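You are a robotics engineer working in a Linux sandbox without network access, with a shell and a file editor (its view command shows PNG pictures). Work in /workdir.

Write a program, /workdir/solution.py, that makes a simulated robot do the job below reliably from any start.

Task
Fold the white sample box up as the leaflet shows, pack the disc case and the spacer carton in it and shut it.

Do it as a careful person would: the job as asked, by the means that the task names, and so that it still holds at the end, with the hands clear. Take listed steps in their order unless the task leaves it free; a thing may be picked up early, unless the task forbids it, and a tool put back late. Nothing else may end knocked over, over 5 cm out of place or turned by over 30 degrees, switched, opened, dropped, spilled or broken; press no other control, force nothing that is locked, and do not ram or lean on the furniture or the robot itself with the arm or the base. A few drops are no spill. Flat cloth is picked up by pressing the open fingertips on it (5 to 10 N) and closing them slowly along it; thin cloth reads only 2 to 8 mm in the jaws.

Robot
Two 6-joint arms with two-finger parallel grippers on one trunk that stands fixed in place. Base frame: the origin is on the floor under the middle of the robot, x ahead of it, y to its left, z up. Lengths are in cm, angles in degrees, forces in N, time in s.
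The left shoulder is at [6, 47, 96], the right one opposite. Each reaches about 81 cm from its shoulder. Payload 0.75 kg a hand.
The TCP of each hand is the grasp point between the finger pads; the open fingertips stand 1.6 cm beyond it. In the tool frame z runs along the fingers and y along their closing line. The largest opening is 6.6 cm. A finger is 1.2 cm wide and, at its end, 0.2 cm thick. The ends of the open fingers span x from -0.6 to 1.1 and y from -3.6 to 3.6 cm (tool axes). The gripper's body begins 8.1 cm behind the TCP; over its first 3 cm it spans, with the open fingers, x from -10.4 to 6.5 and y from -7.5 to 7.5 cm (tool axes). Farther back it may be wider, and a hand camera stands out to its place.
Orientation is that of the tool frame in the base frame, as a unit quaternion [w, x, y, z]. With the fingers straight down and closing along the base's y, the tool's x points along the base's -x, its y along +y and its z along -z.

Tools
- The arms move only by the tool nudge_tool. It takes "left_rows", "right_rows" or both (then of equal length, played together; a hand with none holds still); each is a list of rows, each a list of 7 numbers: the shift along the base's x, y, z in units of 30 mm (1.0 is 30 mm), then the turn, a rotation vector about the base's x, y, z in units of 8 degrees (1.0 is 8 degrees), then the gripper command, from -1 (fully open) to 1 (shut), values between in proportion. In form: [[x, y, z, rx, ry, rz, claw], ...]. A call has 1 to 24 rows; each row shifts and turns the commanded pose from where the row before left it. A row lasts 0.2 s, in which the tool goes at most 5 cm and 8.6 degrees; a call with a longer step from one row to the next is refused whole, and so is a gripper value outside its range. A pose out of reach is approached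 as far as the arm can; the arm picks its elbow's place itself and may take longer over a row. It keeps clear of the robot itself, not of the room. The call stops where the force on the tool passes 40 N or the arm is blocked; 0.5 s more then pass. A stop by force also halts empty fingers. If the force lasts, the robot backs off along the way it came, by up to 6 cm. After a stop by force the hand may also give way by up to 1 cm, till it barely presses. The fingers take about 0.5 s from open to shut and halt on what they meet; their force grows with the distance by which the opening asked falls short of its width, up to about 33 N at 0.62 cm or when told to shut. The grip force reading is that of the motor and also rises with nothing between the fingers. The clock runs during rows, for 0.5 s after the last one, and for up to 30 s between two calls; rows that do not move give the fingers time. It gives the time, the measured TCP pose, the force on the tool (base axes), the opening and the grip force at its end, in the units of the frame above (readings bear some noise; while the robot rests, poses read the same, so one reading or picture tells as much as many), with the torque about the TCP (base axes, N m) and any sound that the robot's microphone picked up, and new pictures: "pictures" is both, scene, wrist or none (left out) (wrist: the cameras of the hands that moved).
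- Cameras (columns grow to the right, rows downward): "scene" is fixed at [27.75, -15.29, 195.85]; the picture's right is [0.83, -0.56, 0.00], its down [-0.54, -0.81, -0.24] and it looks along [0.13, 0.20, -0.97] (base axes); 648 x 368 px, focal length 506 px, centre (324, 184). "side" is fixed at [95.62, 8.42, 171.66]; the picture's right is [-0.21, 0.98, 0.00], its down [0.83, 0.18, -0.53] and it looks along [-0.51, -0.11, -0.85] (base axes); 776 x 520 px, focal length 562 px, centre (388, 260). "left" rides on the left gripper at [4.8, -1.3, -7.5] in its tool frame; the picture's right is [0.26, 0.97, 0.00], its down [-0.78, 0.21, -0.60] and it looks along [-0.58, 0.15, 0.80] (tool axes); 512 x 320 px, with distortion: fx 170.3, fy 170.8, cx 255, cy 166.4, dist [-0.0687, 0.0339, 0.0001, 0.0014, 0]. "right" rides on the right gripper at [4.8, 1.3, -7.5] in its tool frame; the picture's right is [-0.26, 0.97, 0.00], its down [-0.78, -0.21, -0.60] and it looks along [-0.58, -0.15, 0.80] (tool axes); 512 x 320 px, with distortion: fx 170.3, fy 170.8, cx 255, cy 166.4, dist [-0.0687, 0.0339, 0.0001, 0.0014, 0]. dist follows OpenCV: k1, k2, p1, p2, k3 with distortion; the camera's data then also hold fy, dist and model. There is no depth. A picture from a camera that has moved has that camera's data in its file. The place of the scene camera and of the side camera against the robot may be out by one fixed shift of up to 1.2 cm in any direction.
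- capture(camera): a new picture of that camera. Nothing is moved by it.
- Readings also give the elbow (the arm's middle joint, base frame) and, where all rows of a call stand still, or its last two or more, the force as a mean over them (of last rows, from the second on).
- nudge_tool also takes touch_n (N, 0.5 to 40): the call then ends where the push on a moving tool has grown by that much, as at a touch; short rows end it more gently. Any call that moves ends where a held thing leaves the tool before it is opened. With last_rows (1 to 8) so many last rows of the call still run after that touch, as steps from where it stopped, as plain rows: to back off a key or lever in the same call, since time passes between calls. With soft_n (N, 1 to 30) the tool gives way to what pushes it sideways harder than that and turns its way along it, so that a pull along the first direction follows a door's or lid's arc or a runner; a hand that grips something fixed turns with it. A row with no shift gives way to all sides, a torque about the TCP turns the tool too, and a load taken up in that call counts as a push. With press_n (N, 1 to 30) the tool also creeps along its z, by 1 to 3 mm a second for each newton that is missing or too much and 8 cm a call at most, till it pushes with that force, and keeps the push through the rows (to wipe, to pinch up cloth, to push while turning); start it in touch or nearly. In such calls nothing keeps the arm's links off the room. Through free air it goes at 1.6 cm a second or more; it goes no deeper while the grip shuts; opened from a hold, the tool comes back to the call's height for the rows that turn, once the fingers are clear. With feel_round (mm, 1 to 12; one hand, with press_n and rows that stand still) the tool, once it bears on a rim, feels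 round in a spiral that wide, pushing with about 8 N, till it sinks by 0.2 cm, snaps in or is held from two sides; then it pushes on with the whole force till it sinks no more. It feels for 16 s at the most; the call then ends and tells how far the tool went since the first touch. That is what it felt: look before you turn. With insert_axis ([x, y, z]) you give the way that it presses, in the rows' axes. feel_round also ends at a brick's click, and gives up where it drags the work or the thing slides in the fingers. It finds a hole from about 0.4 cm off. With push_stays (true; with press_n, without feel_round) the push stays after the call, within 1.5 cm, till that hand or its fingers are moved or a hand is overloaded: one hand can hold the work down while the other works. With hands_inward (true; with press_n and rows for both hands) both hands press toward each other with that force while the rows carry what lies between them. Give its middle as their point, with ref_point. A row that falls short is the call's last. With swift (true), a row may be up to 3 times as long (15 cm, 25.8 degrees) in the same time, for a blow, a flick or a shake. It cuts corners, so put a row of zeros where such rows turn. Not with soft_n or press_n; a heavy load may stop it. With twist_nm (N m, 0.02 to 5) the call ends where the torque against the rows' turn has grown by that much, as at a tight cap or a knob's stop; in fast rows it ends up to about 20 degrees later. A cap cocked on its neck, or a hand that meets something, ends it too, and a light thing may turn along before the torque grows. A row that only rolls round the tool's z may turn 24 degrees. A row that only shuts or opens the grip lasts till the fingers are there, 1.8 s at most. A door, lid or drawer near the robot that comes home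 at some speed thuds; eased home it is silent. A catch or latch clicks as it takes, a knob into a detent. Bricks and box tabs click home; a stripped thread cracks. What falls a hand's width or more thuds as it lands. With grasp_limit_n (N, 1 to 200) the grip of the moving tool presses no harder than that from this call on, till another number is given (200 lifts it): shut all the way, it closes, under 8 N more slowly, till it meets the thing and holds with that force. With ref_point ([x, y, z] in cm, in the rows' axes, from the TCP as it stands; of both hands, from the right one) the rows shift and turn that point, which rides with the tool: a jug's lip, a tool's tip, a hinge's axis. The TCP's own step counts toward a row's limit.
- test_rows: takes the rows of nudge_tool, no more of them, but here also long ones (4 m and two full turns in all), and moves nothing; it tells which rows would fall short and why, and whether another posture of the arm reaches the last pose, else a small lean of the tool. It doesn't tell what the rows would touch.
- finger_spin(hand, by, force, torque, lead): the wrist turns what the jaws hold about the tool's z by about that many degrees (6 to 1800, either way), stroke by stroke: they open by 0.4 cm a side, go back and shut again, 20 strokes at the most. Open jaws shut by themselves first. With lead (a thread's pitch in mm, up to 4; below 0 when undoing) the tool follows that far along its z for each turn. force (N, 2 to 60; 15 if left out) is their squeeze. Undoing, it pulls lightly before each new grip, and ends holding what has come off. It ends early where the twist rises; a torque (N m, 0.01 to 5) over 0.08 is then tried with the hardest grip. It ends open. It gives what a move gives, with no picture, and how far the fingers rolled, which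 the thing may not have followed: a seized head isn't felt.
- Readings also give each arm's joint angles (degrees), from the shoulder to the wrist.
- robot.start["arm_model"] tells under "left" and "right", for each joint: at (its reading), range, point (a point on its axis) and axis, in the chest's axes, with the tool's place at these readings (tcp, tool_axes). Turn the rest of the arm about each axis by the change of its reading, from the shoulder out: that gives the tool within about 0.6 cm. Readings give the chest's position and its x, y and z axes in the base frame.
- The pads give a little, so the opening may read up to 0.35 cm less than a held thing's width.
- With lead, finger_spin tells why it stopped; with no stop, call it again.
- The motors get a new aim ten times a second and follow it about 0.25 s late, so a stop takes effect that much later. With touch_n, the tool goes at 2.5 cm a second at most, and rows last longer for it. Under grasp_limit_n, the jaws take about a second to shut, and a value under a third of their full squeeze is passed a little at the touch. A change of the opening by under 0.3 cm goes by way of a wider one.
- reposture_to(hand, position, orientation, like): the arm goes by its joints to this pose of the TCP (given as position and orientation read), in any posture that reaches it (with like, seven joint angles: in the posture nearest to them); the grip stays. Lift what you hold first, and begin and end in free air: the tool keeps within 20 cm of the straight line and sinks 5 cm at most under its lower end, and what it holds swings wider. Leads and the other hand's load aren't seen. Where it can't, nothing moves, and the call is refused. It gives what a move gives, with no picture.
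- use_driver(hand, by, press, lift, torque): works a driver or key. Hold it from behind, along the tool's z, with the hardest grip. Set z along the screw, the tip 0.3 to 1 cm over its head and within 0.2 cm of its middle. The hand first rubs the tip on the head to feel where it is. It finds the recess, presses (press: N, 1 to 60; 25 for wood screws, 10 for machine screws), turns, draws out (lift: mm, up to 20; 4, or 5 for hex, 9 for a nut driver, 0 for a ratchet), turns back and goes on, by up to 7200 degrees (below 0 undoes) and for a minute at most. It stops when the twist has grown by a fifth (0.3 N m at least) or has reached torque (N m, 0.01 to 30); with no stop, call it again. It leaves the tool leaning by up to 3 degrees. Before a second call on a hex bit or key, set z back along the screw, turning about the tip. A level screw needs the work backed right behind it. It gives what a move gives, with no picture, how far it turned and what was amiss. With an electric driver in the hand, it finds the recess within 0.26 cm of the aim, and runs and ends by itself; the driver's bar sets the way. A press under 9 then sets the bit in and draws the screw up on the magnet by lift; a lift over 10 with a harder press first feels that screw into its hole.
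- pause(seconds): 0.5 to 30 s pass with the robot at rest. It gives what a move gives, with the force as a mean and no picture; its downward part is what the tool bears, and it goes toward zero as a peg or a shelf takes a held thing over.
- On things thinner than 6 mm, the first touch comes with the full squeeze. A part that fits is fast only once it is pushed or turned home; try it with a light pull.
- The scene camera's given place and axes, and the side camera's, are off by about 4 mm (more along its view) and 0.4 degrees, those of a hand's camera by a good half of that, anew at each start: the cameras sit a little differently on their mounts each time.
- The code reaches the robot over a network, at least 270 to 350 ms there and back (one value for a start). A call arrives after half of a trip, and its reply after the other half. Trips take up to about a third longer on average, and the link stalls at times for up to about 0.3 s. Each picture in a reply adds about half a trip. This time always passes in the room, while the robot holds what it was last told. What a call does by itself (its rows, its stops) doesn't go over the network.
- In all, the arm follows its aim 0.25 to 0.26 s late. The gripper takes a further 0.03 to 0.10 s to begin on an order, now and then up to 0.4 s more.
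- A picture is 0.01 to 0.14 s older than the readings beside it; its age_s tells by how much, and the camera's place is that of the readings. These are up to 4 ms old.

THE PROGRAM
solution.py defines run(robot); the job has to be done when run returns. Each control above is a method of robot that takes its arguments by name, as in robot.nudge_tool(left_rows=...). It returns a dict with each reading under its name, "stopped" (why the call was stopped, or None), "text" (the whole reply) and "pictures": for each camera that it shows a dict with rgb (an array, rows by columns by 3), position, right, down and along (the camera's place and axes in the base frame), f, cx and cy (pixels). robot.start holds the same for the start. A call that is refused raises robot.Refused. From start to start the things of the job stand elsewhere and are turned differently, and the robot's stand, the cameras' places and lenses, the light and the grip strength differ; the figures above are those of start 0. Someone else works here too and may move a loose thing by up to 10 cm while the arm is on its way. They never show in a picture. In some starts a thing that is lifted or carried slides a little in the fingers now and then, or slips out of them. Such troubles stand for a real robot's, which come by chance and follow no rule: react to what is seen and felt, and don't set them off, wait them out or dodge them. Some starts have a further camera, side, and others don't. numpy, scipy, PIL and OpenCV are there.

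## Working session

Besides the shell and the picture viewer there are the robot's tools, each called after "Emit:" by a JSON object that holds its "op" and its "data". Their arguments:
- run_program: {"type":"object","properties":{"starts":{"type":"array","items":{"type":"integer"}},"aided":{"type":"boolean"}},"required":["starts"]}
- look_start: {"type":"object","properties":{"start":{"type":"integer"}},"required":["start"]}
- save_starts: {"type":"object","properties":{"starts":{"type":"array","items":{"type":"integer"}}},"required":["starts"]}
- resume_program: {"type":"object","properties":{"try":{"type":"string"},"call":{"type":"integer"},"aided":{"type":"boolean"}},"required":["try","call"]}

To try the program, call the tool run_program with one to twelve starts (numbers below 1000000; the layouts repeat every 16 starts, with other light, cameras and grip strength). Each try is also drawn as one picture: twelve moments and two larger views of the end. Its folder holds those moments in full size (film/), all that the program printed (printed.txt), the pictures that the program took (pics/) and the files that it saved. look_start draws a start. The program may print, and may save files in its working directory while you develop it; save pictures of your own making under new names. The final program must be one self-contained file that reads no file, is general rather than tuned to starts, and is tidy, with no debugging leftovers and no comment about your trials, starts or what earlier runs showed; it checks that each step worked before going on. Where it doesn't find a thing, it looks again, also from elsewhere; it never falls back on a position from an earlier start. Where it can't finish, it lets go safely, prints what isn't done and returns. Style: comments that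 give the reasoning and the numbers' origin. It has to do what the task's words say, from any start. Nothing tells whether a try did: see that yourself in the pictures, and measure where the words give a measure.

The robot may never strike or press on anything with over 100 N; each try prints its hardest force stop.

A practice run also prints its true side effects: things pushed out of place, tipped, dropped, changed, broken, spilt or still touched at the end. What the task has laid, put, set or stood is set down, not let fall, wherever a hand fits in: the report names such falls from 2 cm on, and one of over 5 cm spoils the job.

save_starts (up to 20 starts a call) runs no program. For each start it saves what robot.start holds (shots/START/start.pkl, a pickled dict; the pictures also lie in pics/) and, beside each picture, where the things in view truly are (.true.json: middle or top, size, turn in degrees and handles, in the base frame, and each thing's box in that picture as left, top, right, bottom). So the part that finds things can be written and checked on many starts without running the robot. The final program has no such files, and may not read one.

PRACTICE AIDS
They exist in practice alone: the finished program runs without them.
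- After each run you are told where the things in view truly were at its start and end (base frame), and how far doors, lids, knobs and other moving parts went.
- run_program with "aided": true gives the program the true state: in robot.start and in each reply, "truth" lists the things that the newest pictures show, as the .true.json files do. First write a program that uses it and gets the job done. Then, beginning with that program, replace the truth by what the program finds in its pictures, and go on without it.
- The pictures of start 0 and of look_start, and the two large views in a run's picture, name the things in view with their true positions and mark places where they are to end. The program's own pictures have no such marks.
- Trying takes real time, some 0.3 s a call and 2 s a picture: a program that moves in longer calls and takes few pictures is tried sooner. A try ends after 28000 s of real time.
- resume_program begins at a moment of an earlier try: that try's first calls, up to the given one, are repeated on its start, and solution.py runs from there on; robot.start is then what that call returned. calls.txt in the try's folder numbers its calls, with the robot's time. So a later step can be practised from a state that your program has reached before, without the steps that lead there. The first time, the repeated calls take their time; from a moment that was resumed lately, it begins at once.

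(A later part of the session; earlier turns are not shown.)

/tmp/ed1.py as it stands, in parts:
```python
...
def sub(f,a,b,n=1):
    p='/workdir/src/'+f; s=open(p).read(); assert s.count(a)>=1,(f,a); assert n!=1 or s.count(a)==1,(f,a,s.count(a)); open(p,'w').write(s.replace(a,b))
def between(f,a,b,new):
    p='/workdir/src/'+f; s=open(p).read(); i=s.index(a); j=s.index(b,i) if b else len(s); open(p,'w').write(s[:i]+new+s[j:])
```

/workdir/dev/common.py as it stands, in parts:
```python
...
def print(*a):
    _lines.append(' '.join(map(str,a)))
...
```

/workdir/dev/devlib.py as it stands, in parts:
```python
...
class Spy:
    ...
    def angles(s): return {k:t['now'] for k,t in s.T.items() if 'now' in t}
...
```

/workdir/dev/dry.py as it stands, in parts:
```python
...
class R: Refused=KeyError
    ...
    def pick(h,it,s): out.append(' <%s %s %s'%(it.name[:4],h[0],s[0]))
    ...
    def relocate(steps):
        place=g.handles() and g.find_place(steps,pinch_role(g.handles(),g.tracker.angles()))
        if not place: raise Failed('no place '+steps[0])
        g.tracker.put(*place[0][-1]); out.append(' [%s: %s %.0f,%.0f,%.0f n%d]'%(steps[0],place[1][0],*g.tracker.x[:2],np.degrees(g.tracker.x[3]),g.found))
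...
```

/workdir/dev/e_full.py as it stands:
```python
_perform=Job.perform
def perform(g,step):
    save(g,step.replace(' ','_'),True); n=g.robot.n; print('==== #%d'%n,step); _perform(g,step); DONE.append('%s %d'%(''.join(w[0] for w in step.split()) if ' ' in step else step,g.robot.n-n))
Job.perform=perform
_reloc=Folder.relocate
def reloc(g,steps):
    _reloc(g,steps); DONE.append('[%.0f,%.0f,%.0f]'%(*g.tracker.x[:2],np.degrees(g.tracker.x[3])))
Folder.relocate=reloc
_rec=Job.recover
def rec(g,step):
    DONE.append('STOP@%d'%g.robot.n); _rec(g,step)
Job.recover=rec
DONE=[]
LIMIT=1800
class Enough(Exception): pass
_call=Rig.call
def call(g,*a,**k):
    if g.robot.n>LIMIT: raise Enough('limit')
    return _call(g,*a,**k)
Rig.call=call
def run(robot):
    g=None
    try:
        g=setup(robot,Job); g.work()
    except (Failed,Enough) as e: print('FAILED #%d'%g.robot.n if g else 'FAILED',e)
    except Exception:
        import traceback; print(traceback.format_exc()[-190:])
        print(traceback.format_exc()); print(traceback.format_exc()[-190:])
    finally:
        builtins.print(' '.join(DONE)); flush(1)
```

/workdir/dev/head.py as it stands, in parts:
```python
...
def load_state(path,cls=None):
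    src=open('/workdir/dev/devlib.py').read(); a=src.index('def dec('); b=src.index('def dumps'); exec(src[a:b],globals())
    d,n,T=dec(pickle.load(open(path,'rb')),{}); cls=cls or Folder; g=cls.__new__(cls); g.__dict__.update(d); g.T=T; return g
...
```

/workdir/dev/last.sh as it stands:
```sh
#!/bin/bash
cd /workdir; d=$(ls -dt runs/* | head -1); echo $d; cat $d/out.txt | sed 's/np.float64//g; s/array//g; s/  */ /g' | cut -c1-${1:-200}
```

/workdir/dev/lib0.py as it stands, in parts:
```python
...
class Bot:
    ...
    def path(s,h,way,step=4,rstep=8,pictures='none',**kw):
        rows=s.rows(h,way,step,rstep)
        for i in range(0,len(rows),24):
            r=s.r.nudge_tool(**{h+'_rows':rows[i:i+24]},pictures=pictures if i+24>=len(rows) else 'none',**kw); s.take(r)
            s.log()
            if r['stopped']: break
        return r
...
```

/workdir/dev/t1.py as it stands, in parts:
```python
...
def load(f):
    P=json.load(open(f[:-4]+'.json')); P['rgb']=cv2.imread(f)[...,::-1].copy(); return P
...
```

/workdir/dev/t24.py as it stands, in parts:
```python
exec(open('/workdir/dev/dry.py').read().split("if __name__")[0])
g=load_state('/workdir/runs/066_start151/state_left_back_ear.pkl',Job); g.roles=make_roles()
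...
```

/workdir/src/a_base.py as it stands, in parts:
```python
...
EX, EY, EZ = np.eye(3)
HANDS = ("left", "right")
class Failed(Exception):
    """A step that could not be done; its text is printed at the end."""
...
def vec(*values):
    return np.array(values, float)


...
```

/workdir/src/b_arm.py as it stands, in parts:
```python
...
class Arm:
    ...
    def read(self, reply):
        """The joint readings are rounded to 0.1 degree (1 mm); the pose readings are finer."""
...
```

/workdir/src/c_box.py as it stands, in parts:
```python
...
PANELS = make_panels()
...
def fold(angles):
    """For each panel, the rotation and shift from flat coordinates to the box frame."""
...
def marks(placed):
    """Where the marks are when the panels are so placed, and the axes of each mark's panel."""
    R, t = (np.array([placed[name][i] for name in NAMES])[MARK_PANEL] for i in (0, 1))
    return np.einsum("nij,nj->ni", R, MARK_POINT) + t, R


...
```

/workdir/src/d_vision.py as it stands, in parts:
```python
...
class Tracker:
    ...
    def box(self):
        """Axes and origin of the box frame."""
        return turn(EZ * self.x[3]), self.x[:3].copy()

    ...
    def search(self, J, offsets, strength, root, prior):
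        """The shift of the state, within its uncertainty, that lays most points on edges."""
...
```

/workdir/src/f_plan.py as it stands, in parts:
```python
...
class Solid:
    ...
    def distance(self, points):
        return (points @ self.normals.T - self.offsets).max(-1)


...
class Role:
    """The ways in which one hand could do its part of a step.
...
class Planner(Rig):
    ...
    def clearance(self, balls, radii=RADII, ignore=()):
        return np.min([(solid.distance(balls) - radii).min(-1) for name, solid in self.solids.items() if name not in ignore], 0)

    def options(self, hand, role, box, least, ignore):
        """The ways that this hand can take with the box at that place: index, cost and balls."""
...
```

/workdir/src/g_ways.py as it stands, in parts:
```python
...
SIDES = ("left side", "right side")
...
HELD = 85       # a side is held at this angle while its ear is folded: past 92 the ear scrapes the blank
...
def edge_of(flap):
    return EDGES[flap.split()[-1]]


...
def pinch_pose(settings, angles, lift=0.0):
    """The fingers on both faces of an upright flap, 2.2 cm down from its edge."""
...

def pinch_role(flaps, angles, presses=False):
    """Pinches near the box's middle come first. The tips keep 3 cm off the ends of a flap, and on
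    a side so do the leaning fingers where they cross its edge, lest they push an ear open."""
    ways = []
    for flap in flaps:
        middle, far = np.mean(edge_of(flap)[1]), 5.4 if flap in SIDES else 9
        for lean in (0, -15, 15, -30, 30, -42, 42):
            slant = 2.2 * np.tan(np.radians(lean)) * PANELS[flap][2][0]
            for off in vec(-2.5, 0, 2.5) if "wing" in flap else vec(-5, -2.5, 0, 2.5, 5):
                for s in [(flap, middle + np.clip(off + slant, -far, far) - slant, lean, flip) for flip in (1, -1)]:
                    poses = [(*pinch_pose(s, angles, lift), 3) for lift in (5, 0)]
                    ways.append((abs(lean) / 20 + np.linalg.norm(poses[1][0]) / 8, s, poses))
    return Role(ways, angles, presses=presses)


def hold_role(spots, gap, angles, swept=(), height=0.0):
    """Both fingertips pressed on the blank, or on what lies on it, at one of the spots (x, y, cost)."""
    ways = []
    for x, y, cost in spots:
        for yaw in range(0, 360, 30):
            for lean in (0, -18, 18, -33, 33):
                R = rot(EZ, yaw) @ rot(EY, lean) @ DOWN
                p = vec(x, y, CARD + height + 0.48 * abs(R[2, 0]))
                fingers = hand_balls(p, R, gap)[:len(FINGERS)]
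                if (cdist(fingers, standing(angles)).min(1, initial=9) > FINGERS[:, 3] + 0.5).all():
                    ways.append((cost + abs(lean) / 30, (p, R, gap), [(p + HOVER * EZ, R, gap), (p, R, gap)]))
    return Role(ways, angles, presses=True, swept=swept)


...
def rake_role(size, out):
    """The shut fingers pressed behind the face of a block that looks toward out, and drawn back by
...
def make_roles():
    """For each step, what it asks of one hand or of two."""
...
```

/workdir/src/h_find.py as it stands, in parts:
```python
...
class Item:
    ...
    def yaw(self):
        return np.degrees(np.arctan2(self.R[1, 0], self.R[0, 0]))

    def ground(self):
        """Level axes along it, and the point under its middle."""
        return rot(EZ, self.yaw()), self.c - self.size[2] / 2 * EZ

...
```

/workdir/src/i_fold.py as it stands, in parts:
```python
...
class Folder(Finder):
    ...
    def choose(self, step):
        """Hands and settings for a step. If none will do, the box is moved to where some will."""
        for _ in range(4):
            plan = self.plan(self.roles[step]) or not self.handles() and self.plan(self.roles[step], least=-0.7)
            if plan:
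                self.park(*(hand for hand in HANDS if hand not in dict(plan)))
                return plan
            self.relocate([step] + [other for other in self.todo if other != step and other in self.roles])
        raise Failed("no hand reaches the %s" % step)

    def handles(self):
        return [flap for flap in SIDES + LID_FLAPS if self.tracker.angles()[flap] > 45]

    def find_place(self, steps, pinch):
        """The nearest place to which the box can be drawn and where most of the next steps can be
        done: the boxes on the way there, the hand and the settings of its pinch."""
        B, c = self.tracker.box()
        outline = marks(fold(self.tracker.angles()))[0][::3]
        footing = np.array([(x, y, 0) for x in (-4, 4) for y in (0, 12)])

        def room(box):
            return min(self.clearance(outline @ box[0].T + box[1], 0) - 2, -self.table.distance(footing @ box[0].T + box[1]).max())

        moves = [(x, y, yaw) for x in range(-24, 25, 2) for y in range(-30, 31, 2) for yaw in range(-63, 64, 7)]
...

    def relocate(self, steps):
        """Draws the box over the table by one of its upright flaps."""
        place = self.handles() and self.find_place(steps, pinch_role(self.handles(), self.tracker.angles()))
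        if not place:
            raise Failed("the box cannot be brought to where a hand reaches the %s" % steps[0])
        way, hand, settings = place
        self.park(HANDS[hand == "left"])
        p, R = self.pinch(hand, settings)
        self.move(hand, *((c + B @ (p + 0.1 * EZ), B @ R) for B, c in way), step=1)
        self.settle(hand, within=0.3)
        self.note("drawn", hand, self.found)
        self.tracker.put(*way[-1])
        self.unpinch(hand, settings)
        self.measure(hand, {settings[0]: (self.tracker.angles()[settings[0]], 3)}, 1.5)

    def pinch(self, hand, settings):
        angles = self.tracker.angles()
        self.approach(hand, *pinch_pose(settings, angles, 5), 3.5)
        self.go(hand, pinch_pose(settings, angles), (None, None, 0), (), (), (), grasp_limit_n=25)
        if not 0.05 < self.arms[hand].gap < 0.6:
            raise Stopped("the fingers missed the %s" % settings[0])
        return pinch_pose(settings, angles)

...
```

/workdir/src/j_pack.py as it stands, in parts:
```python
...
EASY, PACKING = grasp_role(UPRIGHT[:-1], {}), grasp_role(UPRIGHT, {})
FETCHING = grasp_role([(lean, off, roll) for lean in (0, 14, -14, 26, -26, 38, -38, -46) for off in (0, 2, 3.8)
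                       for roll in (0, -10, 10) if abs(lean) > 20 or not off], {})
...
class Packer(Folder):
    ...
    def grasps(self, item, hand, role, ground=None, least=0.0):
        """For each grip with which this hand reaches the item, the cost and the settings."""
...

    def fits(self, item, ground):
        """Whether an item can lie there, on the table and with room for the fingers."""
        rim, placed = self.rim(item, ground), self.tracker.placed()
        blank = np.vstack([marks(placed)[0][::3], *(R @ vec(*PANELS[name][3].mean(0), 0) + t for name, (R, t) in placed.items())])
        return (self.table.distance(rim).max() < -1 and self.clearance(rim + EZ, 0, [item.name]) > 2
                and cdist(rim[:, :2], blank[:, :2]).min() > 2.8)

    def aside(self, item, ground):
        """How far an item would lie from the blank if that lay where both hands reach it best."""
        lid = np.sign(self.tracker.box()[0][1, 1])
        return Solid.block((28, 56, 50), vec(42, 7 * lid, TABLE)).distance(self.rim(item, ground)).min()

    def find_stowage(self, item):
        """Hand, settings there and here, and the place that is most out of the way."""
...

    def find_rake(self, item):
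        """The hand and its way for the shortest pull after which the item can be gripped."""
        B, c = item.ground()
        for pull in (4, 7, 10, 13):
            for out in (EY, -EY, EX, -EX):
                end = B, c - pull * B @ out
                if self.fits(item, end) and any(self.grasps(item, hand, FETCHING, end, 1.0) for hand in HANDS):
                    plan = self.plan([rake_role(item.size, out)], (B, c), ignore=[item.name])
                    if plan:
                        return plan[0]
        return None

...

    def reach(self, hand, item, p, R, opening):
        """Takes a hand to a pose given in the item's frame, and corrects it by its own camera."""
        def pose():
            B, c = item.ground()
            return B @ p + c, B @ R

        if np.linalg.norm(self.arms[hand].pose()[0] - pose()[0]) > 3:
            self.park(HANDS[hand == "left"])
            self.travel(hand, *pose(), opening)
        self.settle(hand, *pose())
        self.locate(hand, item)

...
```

```bash
cd /workdir; ls runs/086_start161/state_* | tr '\n' ' ' | sed 's/runs.086_start161.state_//g'; python3 - <<'E'
exec(open('/workdir/dev/head.py').read())
for s,fs in ((154,['disc_case','spacer_carton']),(161,['disc_case','spacer_carton'])):
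  for f in fs:
    g=load_state('/workdir/runs/086_start%d/state_%s.pkl'%(s,f),Job); g.roles=make_roles()
    it=g.items[1]; print(s,f,it.c,round(it.yaw()),g.T['spacer carton']['centre'],g.T['spacer carton']['yaw'],g.tracker.x[:2],np.degrees(g.tracker.x[3]).round(),g.T['leaflet']['centre'],g.T['leaflet']['yaw'],g.stowed,[ (h,len(g.grasps(it,h,PACKING)),len(g.grasps(it,h,FETCHING))) for h in HANDS])
    for h in HANDS:
        i,c,b=g.options(h,FETCHING,it.ground(),0,[it.name]); i2,c,b=g.options(h,FETCHING,it.ground(),0,list(g.solids)[1:]); print('   ',h,len(i),len(i2))
E
dev/step 086_start161 'spacer carton' 'xx' 60 | cut -c1-150 | tail -22
```

```text
1025.pkl 1044.pkl 1061.pkl 1079.pkl 1092.pkl 1096.pkl 1111.pkl 121.pkl 148.pkl 165.pkl 183.pkl 199.pkl 221.pkl 234.pkl 248.pkl 276.pkl 295.pkl 311.pkl 327.pkl 347.pkl 362.pkl 375.pkl 389.pkl 405.pkl 424.pkl 442.pkl 453.pkl 469.pkl 491.pkl 510.pkl 537.pkl 573.pkl 593.pkl 611.pkl 627.pkl 652.pkl 666.pkl 678.pkl 681.pkl 699.pkl 711.pkl 767.pkl 782.pkl 804.pkl 826.pkl 850.pkl 868.pkl 890.pkl 917.pkl 945.pkl 95.pkl 964.pkl 985.pkl 998.pkl back.pkl cal.pkl disc_case.pkl front.pkl inner.pkl left_back_ear.pkl left_front_ear.pkl left_side.pkl left_wing.pkl lid.pkl raise.pkl right_back_ear.pkl right_front_ear.pkl right_side.pkl right_wing.pkl spacer_carton.pkl tuck.pkl 154 disc_case [ 65.5  -11.88  75.1 ] 94 [65.3, -11.6, 75.1] -88.0 [44.5  -1.47] 26.0 [55.7, 42.2, 87.3] -49.0 {'disc case'} [('left', 0, 0), ('right', 0, 0)]
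    left 0 0
    right 0 0
154 spacer_carton [ 65.38 -11.88  75.1 ] 93 [65.3, -11.6, 75.1] -88.0 [45.43 -0.98] 27.0 [55.7, 42.2, 87.3] -49.0 {'disc case'} [('left', 0, 0), ('right', 0, 0)]
    left 0 0
    right 0 0
161 disc_case [ 68.62 -16.62  75.1 ] 114 [68.9, -15.9, 75.1] 115.0 [41.62 -7.4 ] 9.0 [58.6, 31.6, 87.3] -43.0 {'disc case'} [('left', 0, 0), ('right', 0, 0)]
    left 0 0
    right 0 0
161 spacer_carton [ 68.5 -16.5  75.1] 115 [68.9, -15.9, 75.1] 115.0 [42.25 -6.73] 9.0 [58.6, 31.6, 87.3] -43.0 {'disc case'} [('left', 0, 0), ('right', 0, 0)]
    left 0 0
    right 0 0
 #1182 seen 26 0 0.8 gap 6.61 g0 F [ 0. -1. 0.] miss [-0.12 -0.09 -0.04] box 42.5 -6.4 0
 #1183 seen 26 0 0.8 gap 6.61 g0 F [ 0. -1. 0.] miss [-0.12 -0.09 -0.04] box 42.5 -6.4 0
#1183 chose ('right', (([-18., 8., 24.]), ([-0., -0., 1.]), ([0., 1., 0.])))
 #1185 seen 24 3 0.9 gap 6.61 g0 F [1. 0. 0.] miss [-0.12 -0.09 -0.04] box 42.5 -6.4 0
==== #1189 spacer carton
 #1196 located 0.86 0.4 gap 0.00 ('spac', ([-0.35, -0.2 , 0.06]), 0, 0)
 #1209 located 0.77 0.4 gap 0.00 ('spac', ([-0.31, -0.18, 0.02]), 0, 0)
 #1220 located 1.00 0.4 gap 6.55 ('spac', ([-0.49, -0.3 , 0.1 ]), 0, 0)
 #1225 located 1.00 0.0 gap 6.55 ('spac', ([-0.48, -0.31, 0.1 ]), 0, 0)
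 #1229 down 0.0 gap 6.55 g0 F [-2. -0. -0.] miss [-0.12 -0.03 0.25] box 42.5 -6.4 0
 #1230 gripped 0.0 gap 5.04 ('spac', ([-0.38, -0.21, 0.1 ]), 0, 0)
 #1242 in hand 1.03 0.0 gap 5.04 ('spac', ([-0.43, -0.36, 0.05]), 0, 1)
 #1247 set 0.0 gap 4.99 ('spac', ([-0.73, -0.36, 3.55]), 0, 3)
 #1249 located 1.01 0.4 gap 5.78 ('spac', ([-0.45, -0.31, 0.16]), 0, 0)
#1249 chose ('right', ((-10, 0, 0), 0))
 #1254 located 0.99 0.1 gap 5.78 ('spac', ([-0.42, -0.29, 0.22]), 0, 0)
 #1259 located 1.01 0.1 gap 5.78 ('spac', ([-0.44, -0.29, 0.17]), 0, 0)
 #1264 down 0.0 gap 5.78 g0 F [-0. 0. 0.] miss [0.03 0.04 0.34] box 42.5 -6.4 0
 #1265 gripped 0.0 gap 4.93 ('spac', ([-0.54, -0.29, 0.07]), 0, 0)
 #1274 in hand 1.02 0.0 gap 4.93 ('disc', ([-0.45, -0.34, -0.55]), 0, 0) ('spac', ([-0.68, -0.64, -0.23]), -1, 1)
 #1277 set 0.0 gap 4.93 ('disc', ([-0.45, -0.34, -0.55]), 0, 0) ('spac', ([-0.78, -0.84, 5.57]), -1, 0)
 #1279 located 0.99 0.2 gap 5.83 ('disc', ([-0.35, -1.14, -0.55]), 0, 0) ('spac', ([-0.62, -0.63, -0.08]), -1, 0)
```

```bash
cd /workdir; python3 - <<'E'
exec(open('/workdir/dev/head.py').read())
import time
for s,fs in ((154,['cal','inner','spacer_carton']),(161,['cal','inner','spacer_carton'])):
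  for f in fs:
    g=load_state('/workdir/runs/086_start%d/state_%s.pkl'%(s,f),Job); g.roles=make_roles()
    item=g.items[1]; B,c=item.ground(); print(s,f,item.c,round(item.yaw()),g.tracker.x[:2],np.degrees(g.tracker.x[3]).round(),'disc',g.items[0].c,'aside',g.aside(item,item.ground()).round(1))
    t=time.time()
    for out in (EY,-EY,EX,-EX):
        plan=g.plan([rake_role(item.size,out)],(B,c),ignore=[item.name])
        if plan: print('   out',(B@out).round(1),plan[0][0],[(pull,bool(g.fits(item,(B,c-pull*B@out))),any(g.grasps(item,h,FETCHING,(B,c-pull*B@out),1.0) for h in HANDS),any(g.grasps(item,h,FETCHING,(B,c-pull*B@out),0.0) for h in HANDS)) for pull in (2,4,7,10)])
    print('   ',time.time()-t)
E
cat dev/dry.py
```

```text
154 cal [ 65.62 -11.75  75.1 ] 93 [38.41 12.21] 65.0 disc [ 54.62 -18.12  75.15] aside 6.8
   out [-1.  -0.1  0. ] right [(2, True, False, False), (4, True, False, False), (7, True, False, False), (10, True, False, False)]
   out [1.  0.1 0. ] right [(2, False, False, False), (4, False, False, True), (7, False, False, False), (10, False, False, False)]
   out [-0.1  1.   0. ] right [(2, False, False, False), (4, False, False, False), (7, True, False, False), (10, False, False, True)]
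   out [ 0.1 -1.   0. ] right [(2, True, False, False), (4, True, False, False), (7, True, False, False), (10, True, False, False)]
    0.1544046401977539
154 inner [ 65.5  -11.88  75.1 ] 93 [42.24 -3.59] 20.0 disc [ 66.5  -28.62  75.15] aside 6.7
   out [-1.  -0.1  0. ] right [(2, True, False, False), (4, True, False, False), (7, True, False, False), (10, True, False, False)]
   out [1.  0.1 0. ] right [(2, True, False, False), (4, False, True, True), (7, False, True, True), (10, False, True, True)]
   out [-0.1  1.   0. ] right [(2, False, False, False), (4, False, False, False), (7, False, False, False), (10, False, False, False)]
   out [ 0.1 -1.   0. ] right [(2, True, False, False), (4, True, False, False), (7, True, False, False), (10, True, False, False)]
    0.1550891399383545
154 spacer_carton [ 65.38 -11.88  75.1 ] 93 [45.43 -0.98] 27.0 disc [43.47  1.74 74.36] aside 6.6
   out [-1.  -0.1  0. ] right [(2, True, False, False), (4, True, False, False), (7, True, False, False), (10, True, False, False)]
   out [1.  0.1 0. ] right [(2, True, False, True), (4, False, True, True), (7, False, True, True), (10, False, True, True)]
   out [-0.1  1.   0. ] right [(2, True, False, False), (4, True, False, False), (7, True, False, True), (10, True, False, True)]
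   out [ 0.1 -1.   0. ] right [(2, True, False, False), (4, True, False, False), (7, True, False, False), (10, True, False, False)]
    0.1667623519897461
161 cal [ 68.5 -16.5  75.1] 114 [36.52  9.63] 51.0 disc [ 57.38 -11.12  75.15] aside 7.9
   out [-0.9 -0.4  0. ] right [(2, True, False, False), (4, True, False, False), (7, True, False, False), (10, True, False, False)]
   out [0.9 0.4 0. ] right [(2, True, False, False), (4, False, False, False), (7, False, False, True), (10, False, True, True)]
   out [-0.4  0.9  0. ] right [(2, True, False, False), (4, True, False, False), (7, True, False, False), (10, False, False, False)]
   out [ 0.4 -0.9  0. ] right [(2, False, False, False), (4, False, False, False), (7, False, False, False), (10, False, False, False)]
    0.1523427963256836
161 inner [ 68.62 -16.62  75.1 ] 114 [41.33 -7.79] 24.0 disc [ 60.5  -32.25  75.15] aside 8.0
   out [-0.9 -0.4  0. ] right [(2, True, False, False), (4, True, False, False), (7, True, False, False), (10, True, False, False)]
   out [0.9 0.4 0. ] right [(2, True, False, False), (4, True, False, False), (7, False, False, True), (10, False, True, True)]
   out [-0.4  0.9  0. ] right [(2, True, False, False), (4, True, False, False), (7, False, False, False), (10, False, False, False)]
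   out [ 0.4 -0.9  0. ] right [(2, True, False, False), (4, True, False, False), (7, True, False, False), (10, True, False, False)]
    0.15147113800048828
161 spacer_carton [ 68.5 -16.5  75.1] 115 [42.25 -6.73] 9.0 disc [41.55 -3.54 74.85] aside 7.8
   out [-0.9 -0.4  0. ] right [(2, True, False, False), (4, True, False, False), (7, True, False, False), (10, True, False, False)]
   out [0.9 0.4 0. ] right [(2, True, False, False), (4, True, False, False), (7, True, False, True), (10, True, True, True)]
   out [-0.4  0.9  0. ] right [(2, True, False, False), (4, True, False, False), (7, True, False, False), (10, False, False, False)]
   out [ 0.4 -0.9  0. ] right [(2, True, False, False), (4, True, False, False), (7, True, False, False), (10, True, False, False)]
    0.16518425941467285
exec(open('/workdir/dev/head.py').read())
import time
class R: Refused=KeyError
def make(s):
    r=R(); r.start=start(s); g=Job(r); v=View('scene',r.start['pictures']['scene']); g.tracker.aim(v)
    T={**truth(s%16),**truth(s%16+16)}; b=T['white sample box']
    g.spot_table(v); g.tracker.put(rot(EZ,b['yaw']),vec(*b['centre'])); g.tracker.update(v); g.tracker.put(rot(EZ,b['yaw']),vec(*b['centre'])); g.tracker.x[2]=74
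    g.spot_leaflet(v); v2=View('side',r.start['pictures']['side']); g.spot_leaflet(v2)
    for it in g.items:
        t=T[it.name]; lay(g,it,(rot(EZ,t['yaw']),vec(*t['centre'][:2],74)))
    return g
def lay(g,it,ground):
    it.R=ground[0]; it.c=ground[1]+it.size[2]/2*EZ; g.solids[it.name]=Solid.block(it.size,it.c,it.R)
def setang(g,step):
    A={'raise':{'front':20},'front':dict(front=90,top=90,inner=90),'back':dict(back=40)}.get(step,{step:90} if step in HINGES else {})
    for k,v in A.items(): g.tracker.expect(k,v,1)
def fake(g,out):
    def pick(h,it,s): out.append(' <%s %s %s'%(it.name[:4],h[0],s[0]))
    def place(h,it,s,ground,height):
        lay(g,it,ground()); out.append('->%.0f,%.0f,%.0f a%.0f>'%(*it.c[:2],it.yaw(),g.aside(it,it.ground())) if height<5 else '>')
    def rake(it,h,s):
        B,c=it.ground(); top=s[0]@s[2]<abs(it.size@s[2])/2-.5; lay(g,it,(B,c-B@s[2]*(1.5 if top else 4))); out.append(' <rake %s %s %d %.0f>'%(it.name[:4],h[0],top,np.degrees(np.arccos(-s[1][2,2]))))
    def relocate(steps):
        place=g.handles() and g.find_place(steps,pinch_role(g.handles(),g.tracker.angles()))
        if not place: raise Failed('no place '+steps[0])
        g.tracker.put(*place[0][-1]); out.append(' [%s: %s %.0f,%.0f,%.0f n%d]'%(steps[0],place[1][0],*g.tracker.x[:2],np.degrees(g.tracker.x[3]),g.found))
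    g.pick,g.place,g.rake,g.relocate=pick,place,rake,relocate; g.park=lambda *a:None
if __name__=='__main__':
  for s in map(int,sys.argv[2:]):
    g=make(s); t=time.time(); out=['%d:'%s]; fake(g,out)
    try:
        while g.todo:
            g.tidy(); step=g.next_step()
            if step in [it.name for it in g.items]: g.pack([it for it in g.items if it.name==step][0])
            elif sys.argv[1]=="all":
                for x in {"raise":["view"],"back":["view"]}.get(step,[])+[step]+{"lid":["lid, bent","back, packed","view"]}.get(step,[]): g.choose(x)
            setang(g,step); g.todo.remove(step)
    except Failed as e: out.append(' FAIL %s'%e)
    print(''.join(out),'%.0fs'%(time.time()-t),flush=True)
```

```bash
cd /workdir; python3 - <<'E'
exec(open('/tmp/ed1.py').read())
between('g_ways.py','def pinch_role(flaps','def hold_role','''def pinch_role(flaps, angles, held=False):
    """Pinches near the box's middle come first. The tips keep 3 cm off the ends of a flap, and on
    a side so do the leaning fingers where they cross its edge, lest they push an ear open. A side
    that is to be held leans inward by some 5 degrees until then."""
    ways = []
    for flap in flaps:
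        middle, far = np.mean(edge_of(flap)[1]), 5.4 if flap in SIDES else 9
        stations = (({flap: 95}, 5), ({flap: 95}, 0), ({flap: HELD}, 0)) if held else ((angles, 5), (angles, 0))
        for lean in (0, -15, 15, -30, 30, -42, 42):
            slant = 2.2 * np.tan(np.radians(lean)) * PANELS[flap][2][0]
            for off in vec(-2.5, 0, 2.5) if "wing" in flap else vec(-5, -2.5, 0, 2.5, 5):
                for s in [(flap, middle + np.clip(off + slant, -far, far) - slant, lean, flip) for flip in (1, -1)]:
                    poses = [(*pinch_pose(s, *at), 3) for at in stations]
                    ways.append((abs(lean) / 20 + np.linalg.norm(poses[1][0]) / 8, s, poses))
    return Role(ways, angles, presses=held)


''')
sub('i_fold.py','''    def find_place(self, steps, pinch):
        """The nearest place to which the box can be drawn and where most of the next steps can be
        done: the boxes on the way there, the hand and the settings of its pinch."""''','''    def find_place(self, steps, pinch, free):
        """The nearest place to which the box can be drawn, clear of the points free, and where most
        of the next steps can be done: the boxes on the way there, the hand and the settings of its pinch."""''')
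sub('i_fold.py','''            return min(self.clearance(outline @ box[0].T + box[1], 0) - 2, -self.table.distance(footing @ box[0].T + box[1]).max())
''','''            points = outline @ box[0].T + box[1]
            return min(self.clearance(points, 0) - 2, cdist(points[:, :2], free[:, :2]).min(initial=99) - 4,
                       -self.table.distance(footing @ box[0].T + box[1]).max())
''')
sub('i_fold.py','''    def relocate(self, steps):
        """Draws the box over the table by one of its upright flaps."""
        place = self.handles() and self.find_place(steps, pinch_role(self.handles(), self.tracker.angles()))
''','''    def relocate(self, first=None, free=np.zeros((0, 3))):
        """Draws the box over the table by one of its upright flaps."""
        steps = [step for step in dict.fromkeys([first, *self.todo]) if step in self.roles]
        place = self.handles() and self.find_place(steps, pinch_role(self.handles(), self.tracker.angles()), free)
''')
sub('i_fold.py','''            self.relocate([step] + [other for other in self.todo if other != step and other in self.roles])
''','''            self.relocate(step)
''')
between('j_pack.py','    def fits(self','    def aside','''    def fits(self, item, ground, beside_box=True):
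        """Whether an item can lie there, on the table and with room for the fingers."""
        rim, placed = self.rim(item, ground), self.tracker.placed()
        blank = np.vstack([marks(placed)[0][::3], *(R @ vec(*PANELS[name][3].mean(0), 0) + t for name, (R, t) in placed.items())])
        return (self.table.distance(rim).max() < -1 and self.clearance(rim + EZ, 0, [item.name]) > 2
                and (not beside_box or cdist(rim[:, :2], blank[:, :2]).min() > 2.8))

''')
between('j_pack.py','    def find_rake(self','    def reach(self','''    def find_rake(self, item, beside_box=True):
        """The hand, its way and the end of the shortest pull after which the item can be gripped."""
        B, c = item.ground()
        for pull in (4, 7, 10, 13):
            for out in (EY, -EY, EX, -EX):
                end = B, c - pull * B @ out
                if self.fits(item, end, beside_box) and any(self.grasps(item, hand, FETCHING, end, 1.0) for hand in HANDS):
                    plan = self.plan([rake_role(item.size, out)], (B, c), ignore=[item.name])
                    if plan:
                        return *plan[0], end
        return None

    def clear(self, items):
        """Moves one of these items to where it is out of the way and easy to pick, or at least
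        rakes it to where it can be gripped, or draws the box away to make room for that."""
        for item in items:
            stowage = self.find_stowage(item)
            if stowage:
                hand, here, there, ground = stowage
                self.pick(hand, item, here)
                self.place(hand, item, there, lambda: ground, 4)
                return self.stowed.add(item.name)
        for item in items:
            rake = self.find_rake(item)
            if rake:
                return self.rake(item, *rake[:2])
        rake = self.find_rake(items[0], False)
        if not rake:
            raise Failed("no hand reaches the %s" % items[0].name)
        return self.relocate(free=self.rim(items[0], rake[2]))

''')
E
sed -i 's/def reloc(g,steps):/def reloc(g,*a,**k):/; s/_reloc(g,steps);/_reloc(g,*a,**k);/' dev/e_full.py
python3 - <<'E'
s=open('/workdir/dev/dry.py').read()
s=s.replace("""    def relocate(steps):
        place=g.handles() and g.find_place(steps,pinch_role(g.handles(),g.tracker.angles()))""","""    def relocate(first=None,free=np.zeros((0,3))):
        steps = [step for step in dict.fromkeys([first, *g.todo]) if step in g.roles]
        place=g.handles() and g.find_place(steps,pinch_role(g.handles(),g.tracker.angles()),free)""").replace("(steps[0],place[1][0]","(steps[0]+'*'*(len(free)>0),place[1][0]")
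open('/workdir/dev/dry.py','w').write(s)
E
python3 - <<'E'
exec(open('/workdir/dev/head.py').read())
import os
for s in (159,162):
    last=None
    fs=[]
    for f in glob.glob('/workdir/runs/086_start%d/state_*.pkl'%s):
        d,n,T=pickle.load(open(f,'rb')); fs.append((n,os.path.basename(f),T))
    for n,f,T in sorted(fs,key=lambda x:x[0]):
        v=(T['leaflet']['centre'],T['leaflet']['yaw'])
        if v!=last: print(s,'prev',prev if last else '', '->',n,f,v,T['box']['centre'],T['box']['yaw'])
        last=v; prev=(n,f,T['box']['centre'],T['box']['yaw'])
E
```

```text
159 prev  -> 41 state_cal.pkl ([54.9, 40.6, 87.3], -53.0) [30.5, 13.5, 74.1] 59.0
159 prev (530, 'state_530.pkl', [33.9, 23.4, 74.1], 59.0) -> 546 state_546.pkl ([55.1, 40.9, 87.3], -52.0) [33.8, 24.0, 74.1] 60.0
159 prev (688, 'state_right_side.pkl', [35.3, 26.8, 74.2], 61.0) -> 716 state_716.pkl ([57.0, 43.0, 87.3], -49.0) [35.1, 26.1, 74.2] 63.0
162 prev  -> 39 state_cal.pkl ([61.9, 37.4, 87.3], -58.0) [38.5, 22.9, 74.1] 52.0
162 prev (234, 'state_right_side.pkl', [39.1, 24.3, 74.1], 50.0) -> 257 state_257.pkl ([62.3, 37.6, 87.3], -57.0) [38.9, 24.1, 74.1] 50.0
```

```bash
cd /workdir; grep -E "====|measured|chose|STOP" runs/086_start159/out.txt | sed 's/np.float64//g; s/; fit/ fit/; s/box off.*//' | head -64 | python3 -c "
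import sys,re
o=''
for l in sys.stdin:
    l=l.strip()
    if 'chose' in l: o=re.sub(r'.*chose','',l)[:40]
    elif 'measured' in l: print(re.sub(r'measured |guess \S+ ','',l)[:60],o)
    else: print(l[:100])"; dev/step 086_start159 'left side' 'LS' 400 | sed -n 60,100p | cut -c1-130
```

```text
==== #102 left side
#127 left side seen 0.7+-1.7 true 0.4 fit 0.99 137  ('left', ((-5.25), 0, -1))
#154 left side seen 3.1+-1.6 true 4.3 fit 0.93 138  ('left', ((-7.0), 0, -1))
#181 left side seen 15.3+-1.4 true 15.0 fit 0.93 128  ('left', ((-7.0), 0, -1))
#201 left side seen 17.0+-1.1 true 16.6 fit 0.94 128  ('left', ((-7.0), 0, -1))
#218 left side seen 17.4+-1.3 true 17.6 fit 1.07 133  ('left', ((-3.5), 0, -1))
#238 left side seen 27.1+-1.0 true 26.5 fit 1.00 120  ('left', ((-5.25), 0, -1))
#257 left side seen 25.9+-1.1 true 26.0 fit 1.00 126  ('left', ((-5.25), 0, -1))
#275 left side seen 26.3+-1.1 true 26.2 fit 1.05 145  ('left', ((-1.75), 0, -1))
#291 left side seen 26.6+-1.1 true 26.3 fit 1.02 123  ('left', ((-3.5), 0, -1))
#311 left side seen 26.7+-1.0 true 26.2 fit 0.96 129  ('left', ((-7.0), 0, -1))
#329 left side seen 26.3+-1.1 true 26.3 fit 1.01 140  ('left', ((-1.75), 0, -1))
#346 left side seen 27.1+-1.1 true 27.3 fit 1.02 125  ('left', ((-3.5), 0, -1))
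#366 left side seen 28.1+-1.0 true 28.0 fit 1.01 157  ('left', ((0.0), 0, -1))
#384 left side seen 28.2+-1.0 true 28.0 fit 1.00 124  ('left', ((-5.25), 0, -1))
#401 left side seen 27.9+-1.0 true 27.6 fit 0.95 126  ('left', ((-7.0), 0, -1))
#420 left side seen 27.7+-1.1 true 27.7 fit 1.01 143  ('left', ((-1.75), 0, -1))
#437 left side seen 28.1+-1.0 true 28.0 fit 1.00 154  ('left', ((0.0), 0, -1))
#456 left side seen 28.2+-1.1 true 28.1 fit 1.03 123  ('left', ((-3.5), 0, -1))
#474 left side seen 28.4+-1.0 true 28.3 fit 1.01 158  ('left', ((0.0), 0, -1))
#490 left side seen 28.0+-1.1 true 28.1 fit 1.01 138  ('left', ((-1.75), 0, -1))
#490 STOP the left side would not stay folded 0.0 gap 6.59 g0 F [ 1. -0. -0.] miss [-0.1   0.07 -0. 
#493 left side seen 28.2+-1.0 true 28.1 fit 1.02 181  ('left', ((-1.75), 0, -1))
==== #498 left side
#514 left side seen 27.8+-1.0 true 28.0 fit 0.93 169  ('left', ((1.75), 0, -1))
#530 left side seen 28.2+-1.1 true 28.4 fit 1.01 126  ('left', ((-5.25), 0, -1))
#546 left side seen 29.1+-1.0 true 29.0 fit 0.93 124  ('left', ((-7.0), 0, -1))
#563 left side seen 28.8+-1.1 true 29.2 fit 0.98 152  ('left', ((0.0), 0, -1))
#581 left side seen 29.0+-1.0 true 29.3 fit 0.93 167  ('left', ((1.75), 0, -1))
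#598 left side seen 29.7+-1.1 true 30.2 fit 1.02 126  ('left', ((-3.5), 0, -1))
#615 left side seen 32.8+-1.0 true 32.7 fit 0.98 142  ('left', ((-1.75), 0, -1))
#633 left side seen 63.7+-0.7 true 64.0 fit 0.95 166  ('left', ((1.75), 0, -1))
#639 stopped in row 18 (left hand): the force on the tool pa  ('left', ((1.75), 0, -1))
#645 left side seen 59.1+-0.6 true 59.7 fit 0.80 131  ('left', ((1.75), 0, -1))
 #211 roll 11.6 gap 5.97 g5 F [-2. -2. 18.] miss [ 0.13 0.01 -0.01] LS=27 box 30.8 14.5 0
 #212 roll 20.6 gap 5.69 g6 F [-4. -2. 16.] miss [ 0.08 0.07 -0.04] LS=37 box 30.8 14.5 0
 #213 roll 20.6 gap 5.69 g6 F [-7. -4. 21.] miss [-0.8 0.08 0.33] LS=38 box 30.8 14.5 0
 #214 roll 29.6 gap 5.69 g6 F [-4. -3. 18.] miss [-0.17 0.29 0.02] LS=38 box 30.8 14.5 0
 #215 roll 38.6 gap 3.82 g0 F [-4. -6. 16.] miss [ 0.59 0.23 -0.52] LS=18 box 30.8 14.5 0
#218 measured left side guess 44 seen 17.4+-1.3 true 17.6; fit 1.07 133 box off [ 1.19 -0.47] -0.6
#218 chose ('left', (-5.25, 0, -1))
 #229 planted 0.11 19.8 gap 6.55 g0 F [-1. -4. 16.] miss [ 0.1 0.05 -0.01] LS=18 box 30.8 14.6 0
 #230 shut 5.9 gap 5.89 g9 F [-2. -3. 16.] miss [-0.22 0.03 0. ] LS=18 box 30.8 14.6 0
 #231 roll 11.8 gap 5.77 g6 F [-1. -0. 17.] miss [ 0.11 -0. -0.03] LS=28 box 30.8 14.6 0
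 #232 roll 20.8 gap 5.62 g10 F [-5. -3. 16.] miss [ 0.06 0.01 -0.07] LS=38 box 30.8 14.7 0
 #233 roll 20.8 gap 5.62 g10 F [-7. -3. 17.] miss [-0.74 0.02 0.26] LS=39 box 30.8 14.7 0
 #234 roll 29.8 gap 5.54 g7 F [-8. -7. 18.] miss [-0.05 0.04 -0.12] LS=46 box 30.8 14.7 0
 #235 roll 38.8 gap 5.38 g6 F [-8. -8. 23.] miss [ 0. -0.02 -0.13] LS=56 box 30.7 14.7 0
#238 measured left side guess 27 seen 27.1+-1.0 true 26.5; fit 1.00 120 box off [ 0.84 -0.47] 0.0
#238 chose ('left', (-5.25, 0, -1))
 #248 planted 0.11 17.0 gap 6.55 g0 F [ 0. -1. 14.] miss [ 0.1 -0.01 -0. ] LS=26 box 32.1 15.7 0
 #249 shut 5.9 gap 5.89 g5 F [-2. -4. 12.] miss [-0.29 -0.04 0.04] LS=27 box 32.1 15.7 0
 #250 roll 12.0 gap 5.38 g5 F [-3. -1. 11.] miss [-0.04 0.01 -0.05] LS=38 box 32.2 15.8 0
 #251 roll 12.0 gap 5.26 g5 F [-5. -3. 12.] miss [-0.83 0.13 0.15] LS=38 box 32.2 16.0 0
 #252 roll 21.0 gap 5.34 g8 F [-4. -1. 15.] miss [-0.34 0.19 0.01] LS=42 box 32.2 16.0 0
 #253 roll 30.0 gap 5.26 g5 F [-6. -4. 17.] miss [-0.5 0.23 -0.02] LS=46 box 32.2 16.0 0
 #254 roll 39.0 gap 4.91 g5 F [-9. -6. 14.] miss [-0.72 0.23 -0.07] LS=53 box 32.2 16.0 0
#257 measured left side guess 36 seen 25.9+-1.1 true 26.0; fit 1.00 126 box off [ 1.01 -0.41] -0.1
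#257 chose ('left', (-1.75, 0, -1))
 #266 planted 0.06 17.0 gap 6.55 g0 F [-2. -2. 15.] miss [0.09 0.04 0.01] LS=26 box 32.2 16.1 0
 #267 shut 5.9 gap 5.54 g9 F [-3. -1. 12.] miss [-0.29 0.07 0. ] LS=27 box 32.2 16.2 0
 #268 roll 3.0 gap 5.15 g5 F [-3. -1. 11.] miss [-0.76 0.26 0.04] LS=29 box 32.3 16.5 0
 #269 roll 12.0 gap 4.76 g5 F [-3. 1. 15.] miss [-0.24 0.27 -0.01] LS=38 box 32.3 16.6 0
 #270 roll 21.0 gap 4.88 g8 F [-4. -1. 17.] miss [-0.49 0.33 0.02] LS=42 box 32.3 16.6 0
 #271 roll 30.0 gap 4.76 g7 F [-6. -4. 16.] miss [-0.71 0.39 0.02] LS=44 box 32.3 16.6 0
 #272 roll 39.0 gap 4.72 g5 F [-10. -8. 15.] miss [-0.78 0.4 0.06] LS=52 box 32.3 16.6 0
#275 measured left side guess 38 seen 26.3+-1.1 true 26.2; fit 1.05 145 box off [ 1.11 -0.6 ] -0.2
#275 chose ('left', (-3.5, 0, -1))
 #282 planted 0.05 17.0 gap 6.55 g0 F [-1. -3. 16.] miss [-0.05 0.11 0.03] LS=26 box 32.3 16.7 0
 #283 shut 5.9 gap 5.62 g5 F [-2. -4. 15.] miss [-0.35 0.13 0.03] LS=27 box 32.3 16.7 0
 #284 roll 3.0 gap 5.30 g9 F [-5. -4. 14.] miss [-0.93 0.18 0.1 ] LS=28 box 32.4 16.8 0
 #285 roll 12.0 gap 4.99 g4 F [-2. -1. 14.] miss [-0.32 0.24 -0.03] LS=37 box 32.4 16.9 0
 #286 roll 21.0 gap 4.56 g9 F [-7. -5. 11.] miss [-0.67 0.3 -0.05] LS=43 box 32.4 17.1 0
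 #287 roll 30.0 gap 4.72 g7 F [-7. -3. 18.] miss [-0.99 0.34 0.1 ] LS=46 box 32.4 17.1 0
 #288 roll 39.0 gap 4.72 g8 F [-10. -8. 16.] miss [-0.93 0.35 0.06] LS=52 box 32.4 17.1 0
```

```bash
cd /workdir; awk '/^==== #688/{p=1} p' runs/086_start159/out.txt | head -24 | python3 -c "
import sys,re
for l in sys.stdin:
    l=re.sub(r'np\.\w+\(([^)]*)\)|array',lambda m:m[1] or '',l.rstrip()); print(re.sub(' +',' ',l)[:170])"; ls runs/086_start159/v6[89]* runs/086_start159/v7[01]*; python3 - <<'E'
exec(open('/workdir/dev/head.py').read())
g=load_state('/workdir/runs/086_start159/state_right_side.pkl',Job); g.roles=make_roles()
print(g.leaflet,g.T['leaflet'])
B,c=g.tracker.box(); o=marks(fold(g.tracker.angles()))[0]@B.T+c; print(g.solids['leaflet'].distance(o).min())
E
```

```text
==== #688 right side
#688 chose ('left', (7.0, 0, 1))
 look#694 l 0.94 156 moved [-0.16 -0.05 -0.12]
 look#697 l 0.95 157 moved [-0.02 0. -0.01]
 #699 planted -0.03 24.0 gap 6.51 g0 F [ 0. 3. 27.] miss [ 0.12 0.07 -0.01] RS=1 RFE=11 RBE=1 LS=97 LFE=-44 LBE=-44 box 35.3 26.8 0
 #699 level 1.09 -3.0 gap 6.51 g0 F [ 0. 3. 27.] miss [ 0.12 0.07 -0.01] RS=1 RFE=11 RBE=1 LS=97 LFE=-44 LBE=-44 box 35.3 26.8 0
 #701 shut 6.2 gap 5.97 g7 F [ 2. -1. 19.] miss [ 0.05 0.08 -0.02] RS=2 RFE=11 RBE=1 LS=97 LFE=-44 LBE=-44 box 35.3 26.8 0
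 #703 tilt 0.0 gap 5.93 g16 F [ 5. -1. 24.] miss [ 0.11 0.11 -0.01] RS=4 RFE=8 RBE=1 LS=97 LFE=-44 LBE=-44 box 35.3 26.8 0
 #704 tilt 3.5 gap 5.93 g15 F [ 4. 1. 28.] miss [0.09 0.12 0. ] RS=8 RFE=8 RBE=1 LS=97 LFE=-44 LBE=-44 box 35.3 26.8 0
 #705 tilt 5.5 gap 5.93 g14 F [ 6. 2. 27.] miss [ 0.12 0.12 -0.02] RS=10 RFE=8 RBE=1 LS=97 LFE=-44 LBE=-44 box 35.3 26.8 0
 #706 tilt 7.5 gap 5.89 g14 F [ 5. 1. 27.] miss [ 0.11 0.12 -0.01] RS=12 RFE=8 RBE=1 LS=97 LFE=-44 LBE=-44 box 35.3 26.8 0
 #707 tilt 9.5 gap 5.89 g14 F [ 5. 1. 28.] miss [ 0.14 0.13 -0.03] RS=15 RFE=8 RBE=1 LS=97 LFE=-44 LBE=-44 box 35.3 26.8 0
 #708 tilt 11.5 gap 5.85 g13 F [ 4. 3. 28.] miss [ 0.14 0.13 -0.02] RS=17 RFE=8 RBE=1 LS=97 LFE=-44 LBE=-44 box 35.3 26.8 0
 #709 tilt 13.5 gap 5.85 g13 F [ 4. 4. 29.] miss [0.17 0.12 0. ] RS=19 RFE=8 RBE=1 LS=97 LFE=-44 LBE=-44 box 35.3 26.8 0
 #710 tilt 15.5 gap 5.81 g16 F [ 6. 2. 27.] miss [ 0.14 0.13 -0.01] RS=22 RFE=8 RBE=1 LS=97 LFE=-44 LBE=-44 box 35.3 26.8 0
 #711 tilt 24.0 gap 4.99 g8 F [ 8. -2. 15.] miss [ 0.35 0.22 -0.1 ] RS=27 RFE=8 RBE=1 LS=97 LFE=-44 LBE=-44 box 35.2 26.6 0
 #712 tilt 32.0 gap 4.95 g7 F [11. -1. 24.] miss [ 0.4 0.24 -0.14] RS=35 RFE=7 RBE=1 LS=97 LFE=-44 LBE=-44 box 35.2 26.5 0
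 #713 tilt 40.0 gap 4.76 g7 F [10. 0. 26.] miss [ 0.51 0.26 -0.14] RS=42 RFE=7 RBE=1 LS=97 LFE=-44 LBE=-44 box 35.2 26.5 0
 look#716 l 0.91 152 moved [ 0.86 -0.13 -0.06]
#716 measured right side guess 21 seen 15.9+-1.8 true 16.9; fit 0.91 152 box off [ 1.1 -0.41] -0.7
#716 chose ('left', (5.25, 0, 1))
 look#718 l 0.89 119 moved [-0.03 -0.04 -0.03]
 look#720 l 0.89 114 moved [ 0.02 0.01 -0. ]
 #722 planted -0.02 20.4 gap 6.55 g0 F [ 2. 1. 20.] miss [-0.01 0.11 0. ] RS=17 RFE=7 RBE=1 LS=97 LFE=-44 LBE=-44 box 35.1 26.1 0
runs/086_start159/v686s.jpg
runs/086_start159/v687l.jpg
runs/086_start159/v694l.jpg
runs/086_start159/v697l.jpg
runs/086_start159/v716l.jpg
runs/086_start159/v718l.jpg
(array([55.75, 39.25, 74.  ]), np.float64(308.25)) {'name': 'leaflet', 'centre': [55.1, 40.9, 87.3], 'size': [42.0, 19.3, 26.5], 'yaw': -52.0, 'tilt': 0, 'foot_top_z': [74.0, 100.5]}
-4.497052976331144
```

```bash
cd /workdir; cat > dev/att <<'E'
#!/bin/bash
# att run step : attempts of a crease step
awk -v s="$2" '/^====/{n=$0; sub(/^==== #[0-9]+ /,"",n); p=(n==s)} p' runs/$1/out.txt | python3 -c "
import sys,re
o='';r=[];k=''
for l in sys.stdin:
    if 'chose' in l: m=re.search(r\"'(.)\w+', \((?:np.float64\()?([-\d.]+)\)?, (-?\d+), (-?\d)\",l); o='%s%s,%s,%s'%m.groups() if m else '?'; k=''
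    elif 'stopped' in l and 'force' in l: k+='!'
    elif re.search(r'#\d+ tilt',l): k='t'+l.split()[2][:-2]
    elif re.search(r'#\d+ roll',l): k='r'
    elif re.search(r'#\d+ over',l): k='o'
    elif 'measured' in l: r.append('%s %s>%s'%(o,k,re.search(r'true ([-\d]+)',l)[1]))
print('$1 $2:',' | '.join(r))"
E
chmod +x dev/att; dev/att 086_start154 tuck; dev/att 086_start160 tuck; dev/att 086_start159 'right wing';  dev/att 086_start159 'tuck'; dev/att 086_start159 'left wing'; dev/att 086_start164 tuck; dev/att 086_start157 'right wing'; for s in 153 155 156 157 158 161 162 163; do dev/att 086_start$s 'left side' | cut -c1-200; done
```

```text
086_start154 tuck: l6.0,15,1 t40>19 | l6.0,8,1 !>20 | l6.0,8,1 !>20 | l6.0,8,1 r>23 | l6.0,8,1 r>27 | l6.0,8,1 r!>28 | l6.0,8,1 r!>29 | l6.0,8,1 r!>28 | l6.0,8,1 r>28 | l6.0,8,1 r!>29 | l6.0,8,1 r!>30 | l6.0,0,1 r>34 | l6.0,0,1 r>36 | l6.0,0,1 r>37 | l4.0,8,1 r>34 | l4.0,8,1 r>35 | l4.0,8,1 r>41 | l4.0,0,1 r>82
086_start159 right wing: l20.5,0,1 t12>0 | l22.5,0,1 t12>0 | l24.5,0,1 t10>0 | l20.5,0,1 t11>0 | l22.5,0,1 t11>0 | l24.5,0,1 t24>5 | l24.5,0,1 r>24 | l20.5,0,1 r>31 | l20.5,0,1 r>51 | l20.5,0,1 o>93
086_start159 tuck: l0.0,0,1 t15>4 | l0.0,0,1 t40>21 | l0.0,0,1 r>35 | l0.0,0,1 r>79
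086_start159 left wing:  >90 | l20.5,0,-1 t9>0 | l20.5,0,-1 t32>10 | l20.5,0,-1 r>27 | l20.5,0,-1 r>42 | l20.5,0,-1 r>78 | l20.5,0,-1 o>95
086_start164 tuck: l6.0,0,1 t9>0 | l6.0,0,1 t9>0 | l6.0,0,1 t15>5 | l6.0,0,1 t40>21 | l6.0,0,1 r>67 | l6.0,0,1 !>40 | l4.0,0,1 r>79
086_start157 right wing: l20.5,0,1 t24>8 | l20.5,0,1 r>22 | l20.5,0,1 r>23 | l22.5,0,1 r>29 | l24.5,0,1 r>37 | l24.5,0,1 r>69 | l24.5,0,1 o>95
086_start153 left side: l7.0,15,1 t24!>16 | r-7.0,0,-1 r>27 | r-7.0,0,-1 r>35 | r-7.0,0,-1 r>71 | r-5.25,-8,-1 o>88 | r-7.0,-8,1 o>96
086_start155 left side: r-1.75,-8,1 t40>18 | r0.0,-15,1 r>28 | r-1.75,-8,1 r>36 | r-1.75,-8,1 r>70 | r-1.75,-8,1 o>88 | r0.0,-15,1 o>96
086_start156 left side:  >80 | l3.5,0,1 t24>4 | l3.5,0,1 t40>19 | l5.25,0,1 r>29 | l5.25,0,1 r>37 | l7.0,0,1 r>73 | l7.0,0,1 o>88 | l7.0,0,1 o>96
086_start157 left side: l7.0,15,1 t40>16 | l7.0,15,1 t40>83 | r-7.0,0,-1 r>26 | r-7.0,0,-1 r>35 | r-7.0,0,-1 r>72 | r-7.0,0,-1 o>88 | r-7.0,0,-1 o>96
086_start158 left side: l1.75,0,-1 t40>15 | l1.75,0,-1 r>27 | l1.75,0,-1 r>33 | l1.75,0,-1 r>39 | l3.5,0,-1 r>72 | l1.75,0,-1 o>87 | l1.75,0,-1 o>96
086_start161 left side: l-1.75,0,-1 t13>0 | l-3.5,0,-1 t24>4 | l-3.5,0,-1 t40>18 | l-3.5,0,-1 r>24 | l-3.5,0,-1 r>32 | l-3.5,0,-1 r>42 | l-3.5,0,-1 r>75 | l-3.5,0,-1 o>87 | l-3.5,0,-1 o>95
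086_start162 left side: l0.0,0,-1 t32>10 | l0.0,0,-1 r!>24 | l0.0,0,-1 r>30 | l0.0,0,-1 r>36 | l0.0,0,-1 r>70 | l0.0,0,-1 o>87 | l0.0,0,-1 o>96
086_start163 left side: l0.0,0,-1 t12>0 | l1.75,0,-1 t24>5 | l1.75,0,-1 t40>21 | l1.75,0,-1 r>28 | l1.75,0,-1 r>39 | l-1.75,0,-1 r>70 | l-1.75,0,-1 o>87 | l-1.75,0,-1 o>96Traceback (most recent call last):
  File "<string>", line 10, in <module>
    elif 'measured' in l: r.append('%s %s>%s'%(o,k,re.search(r'true ([-\d]+)',l)[1]))
                                                   ~~~~~~~~~~~~~~~~~~~~~~~~~~~~~^^^
TypeError: 'NoneType' object is not subscriptable
```

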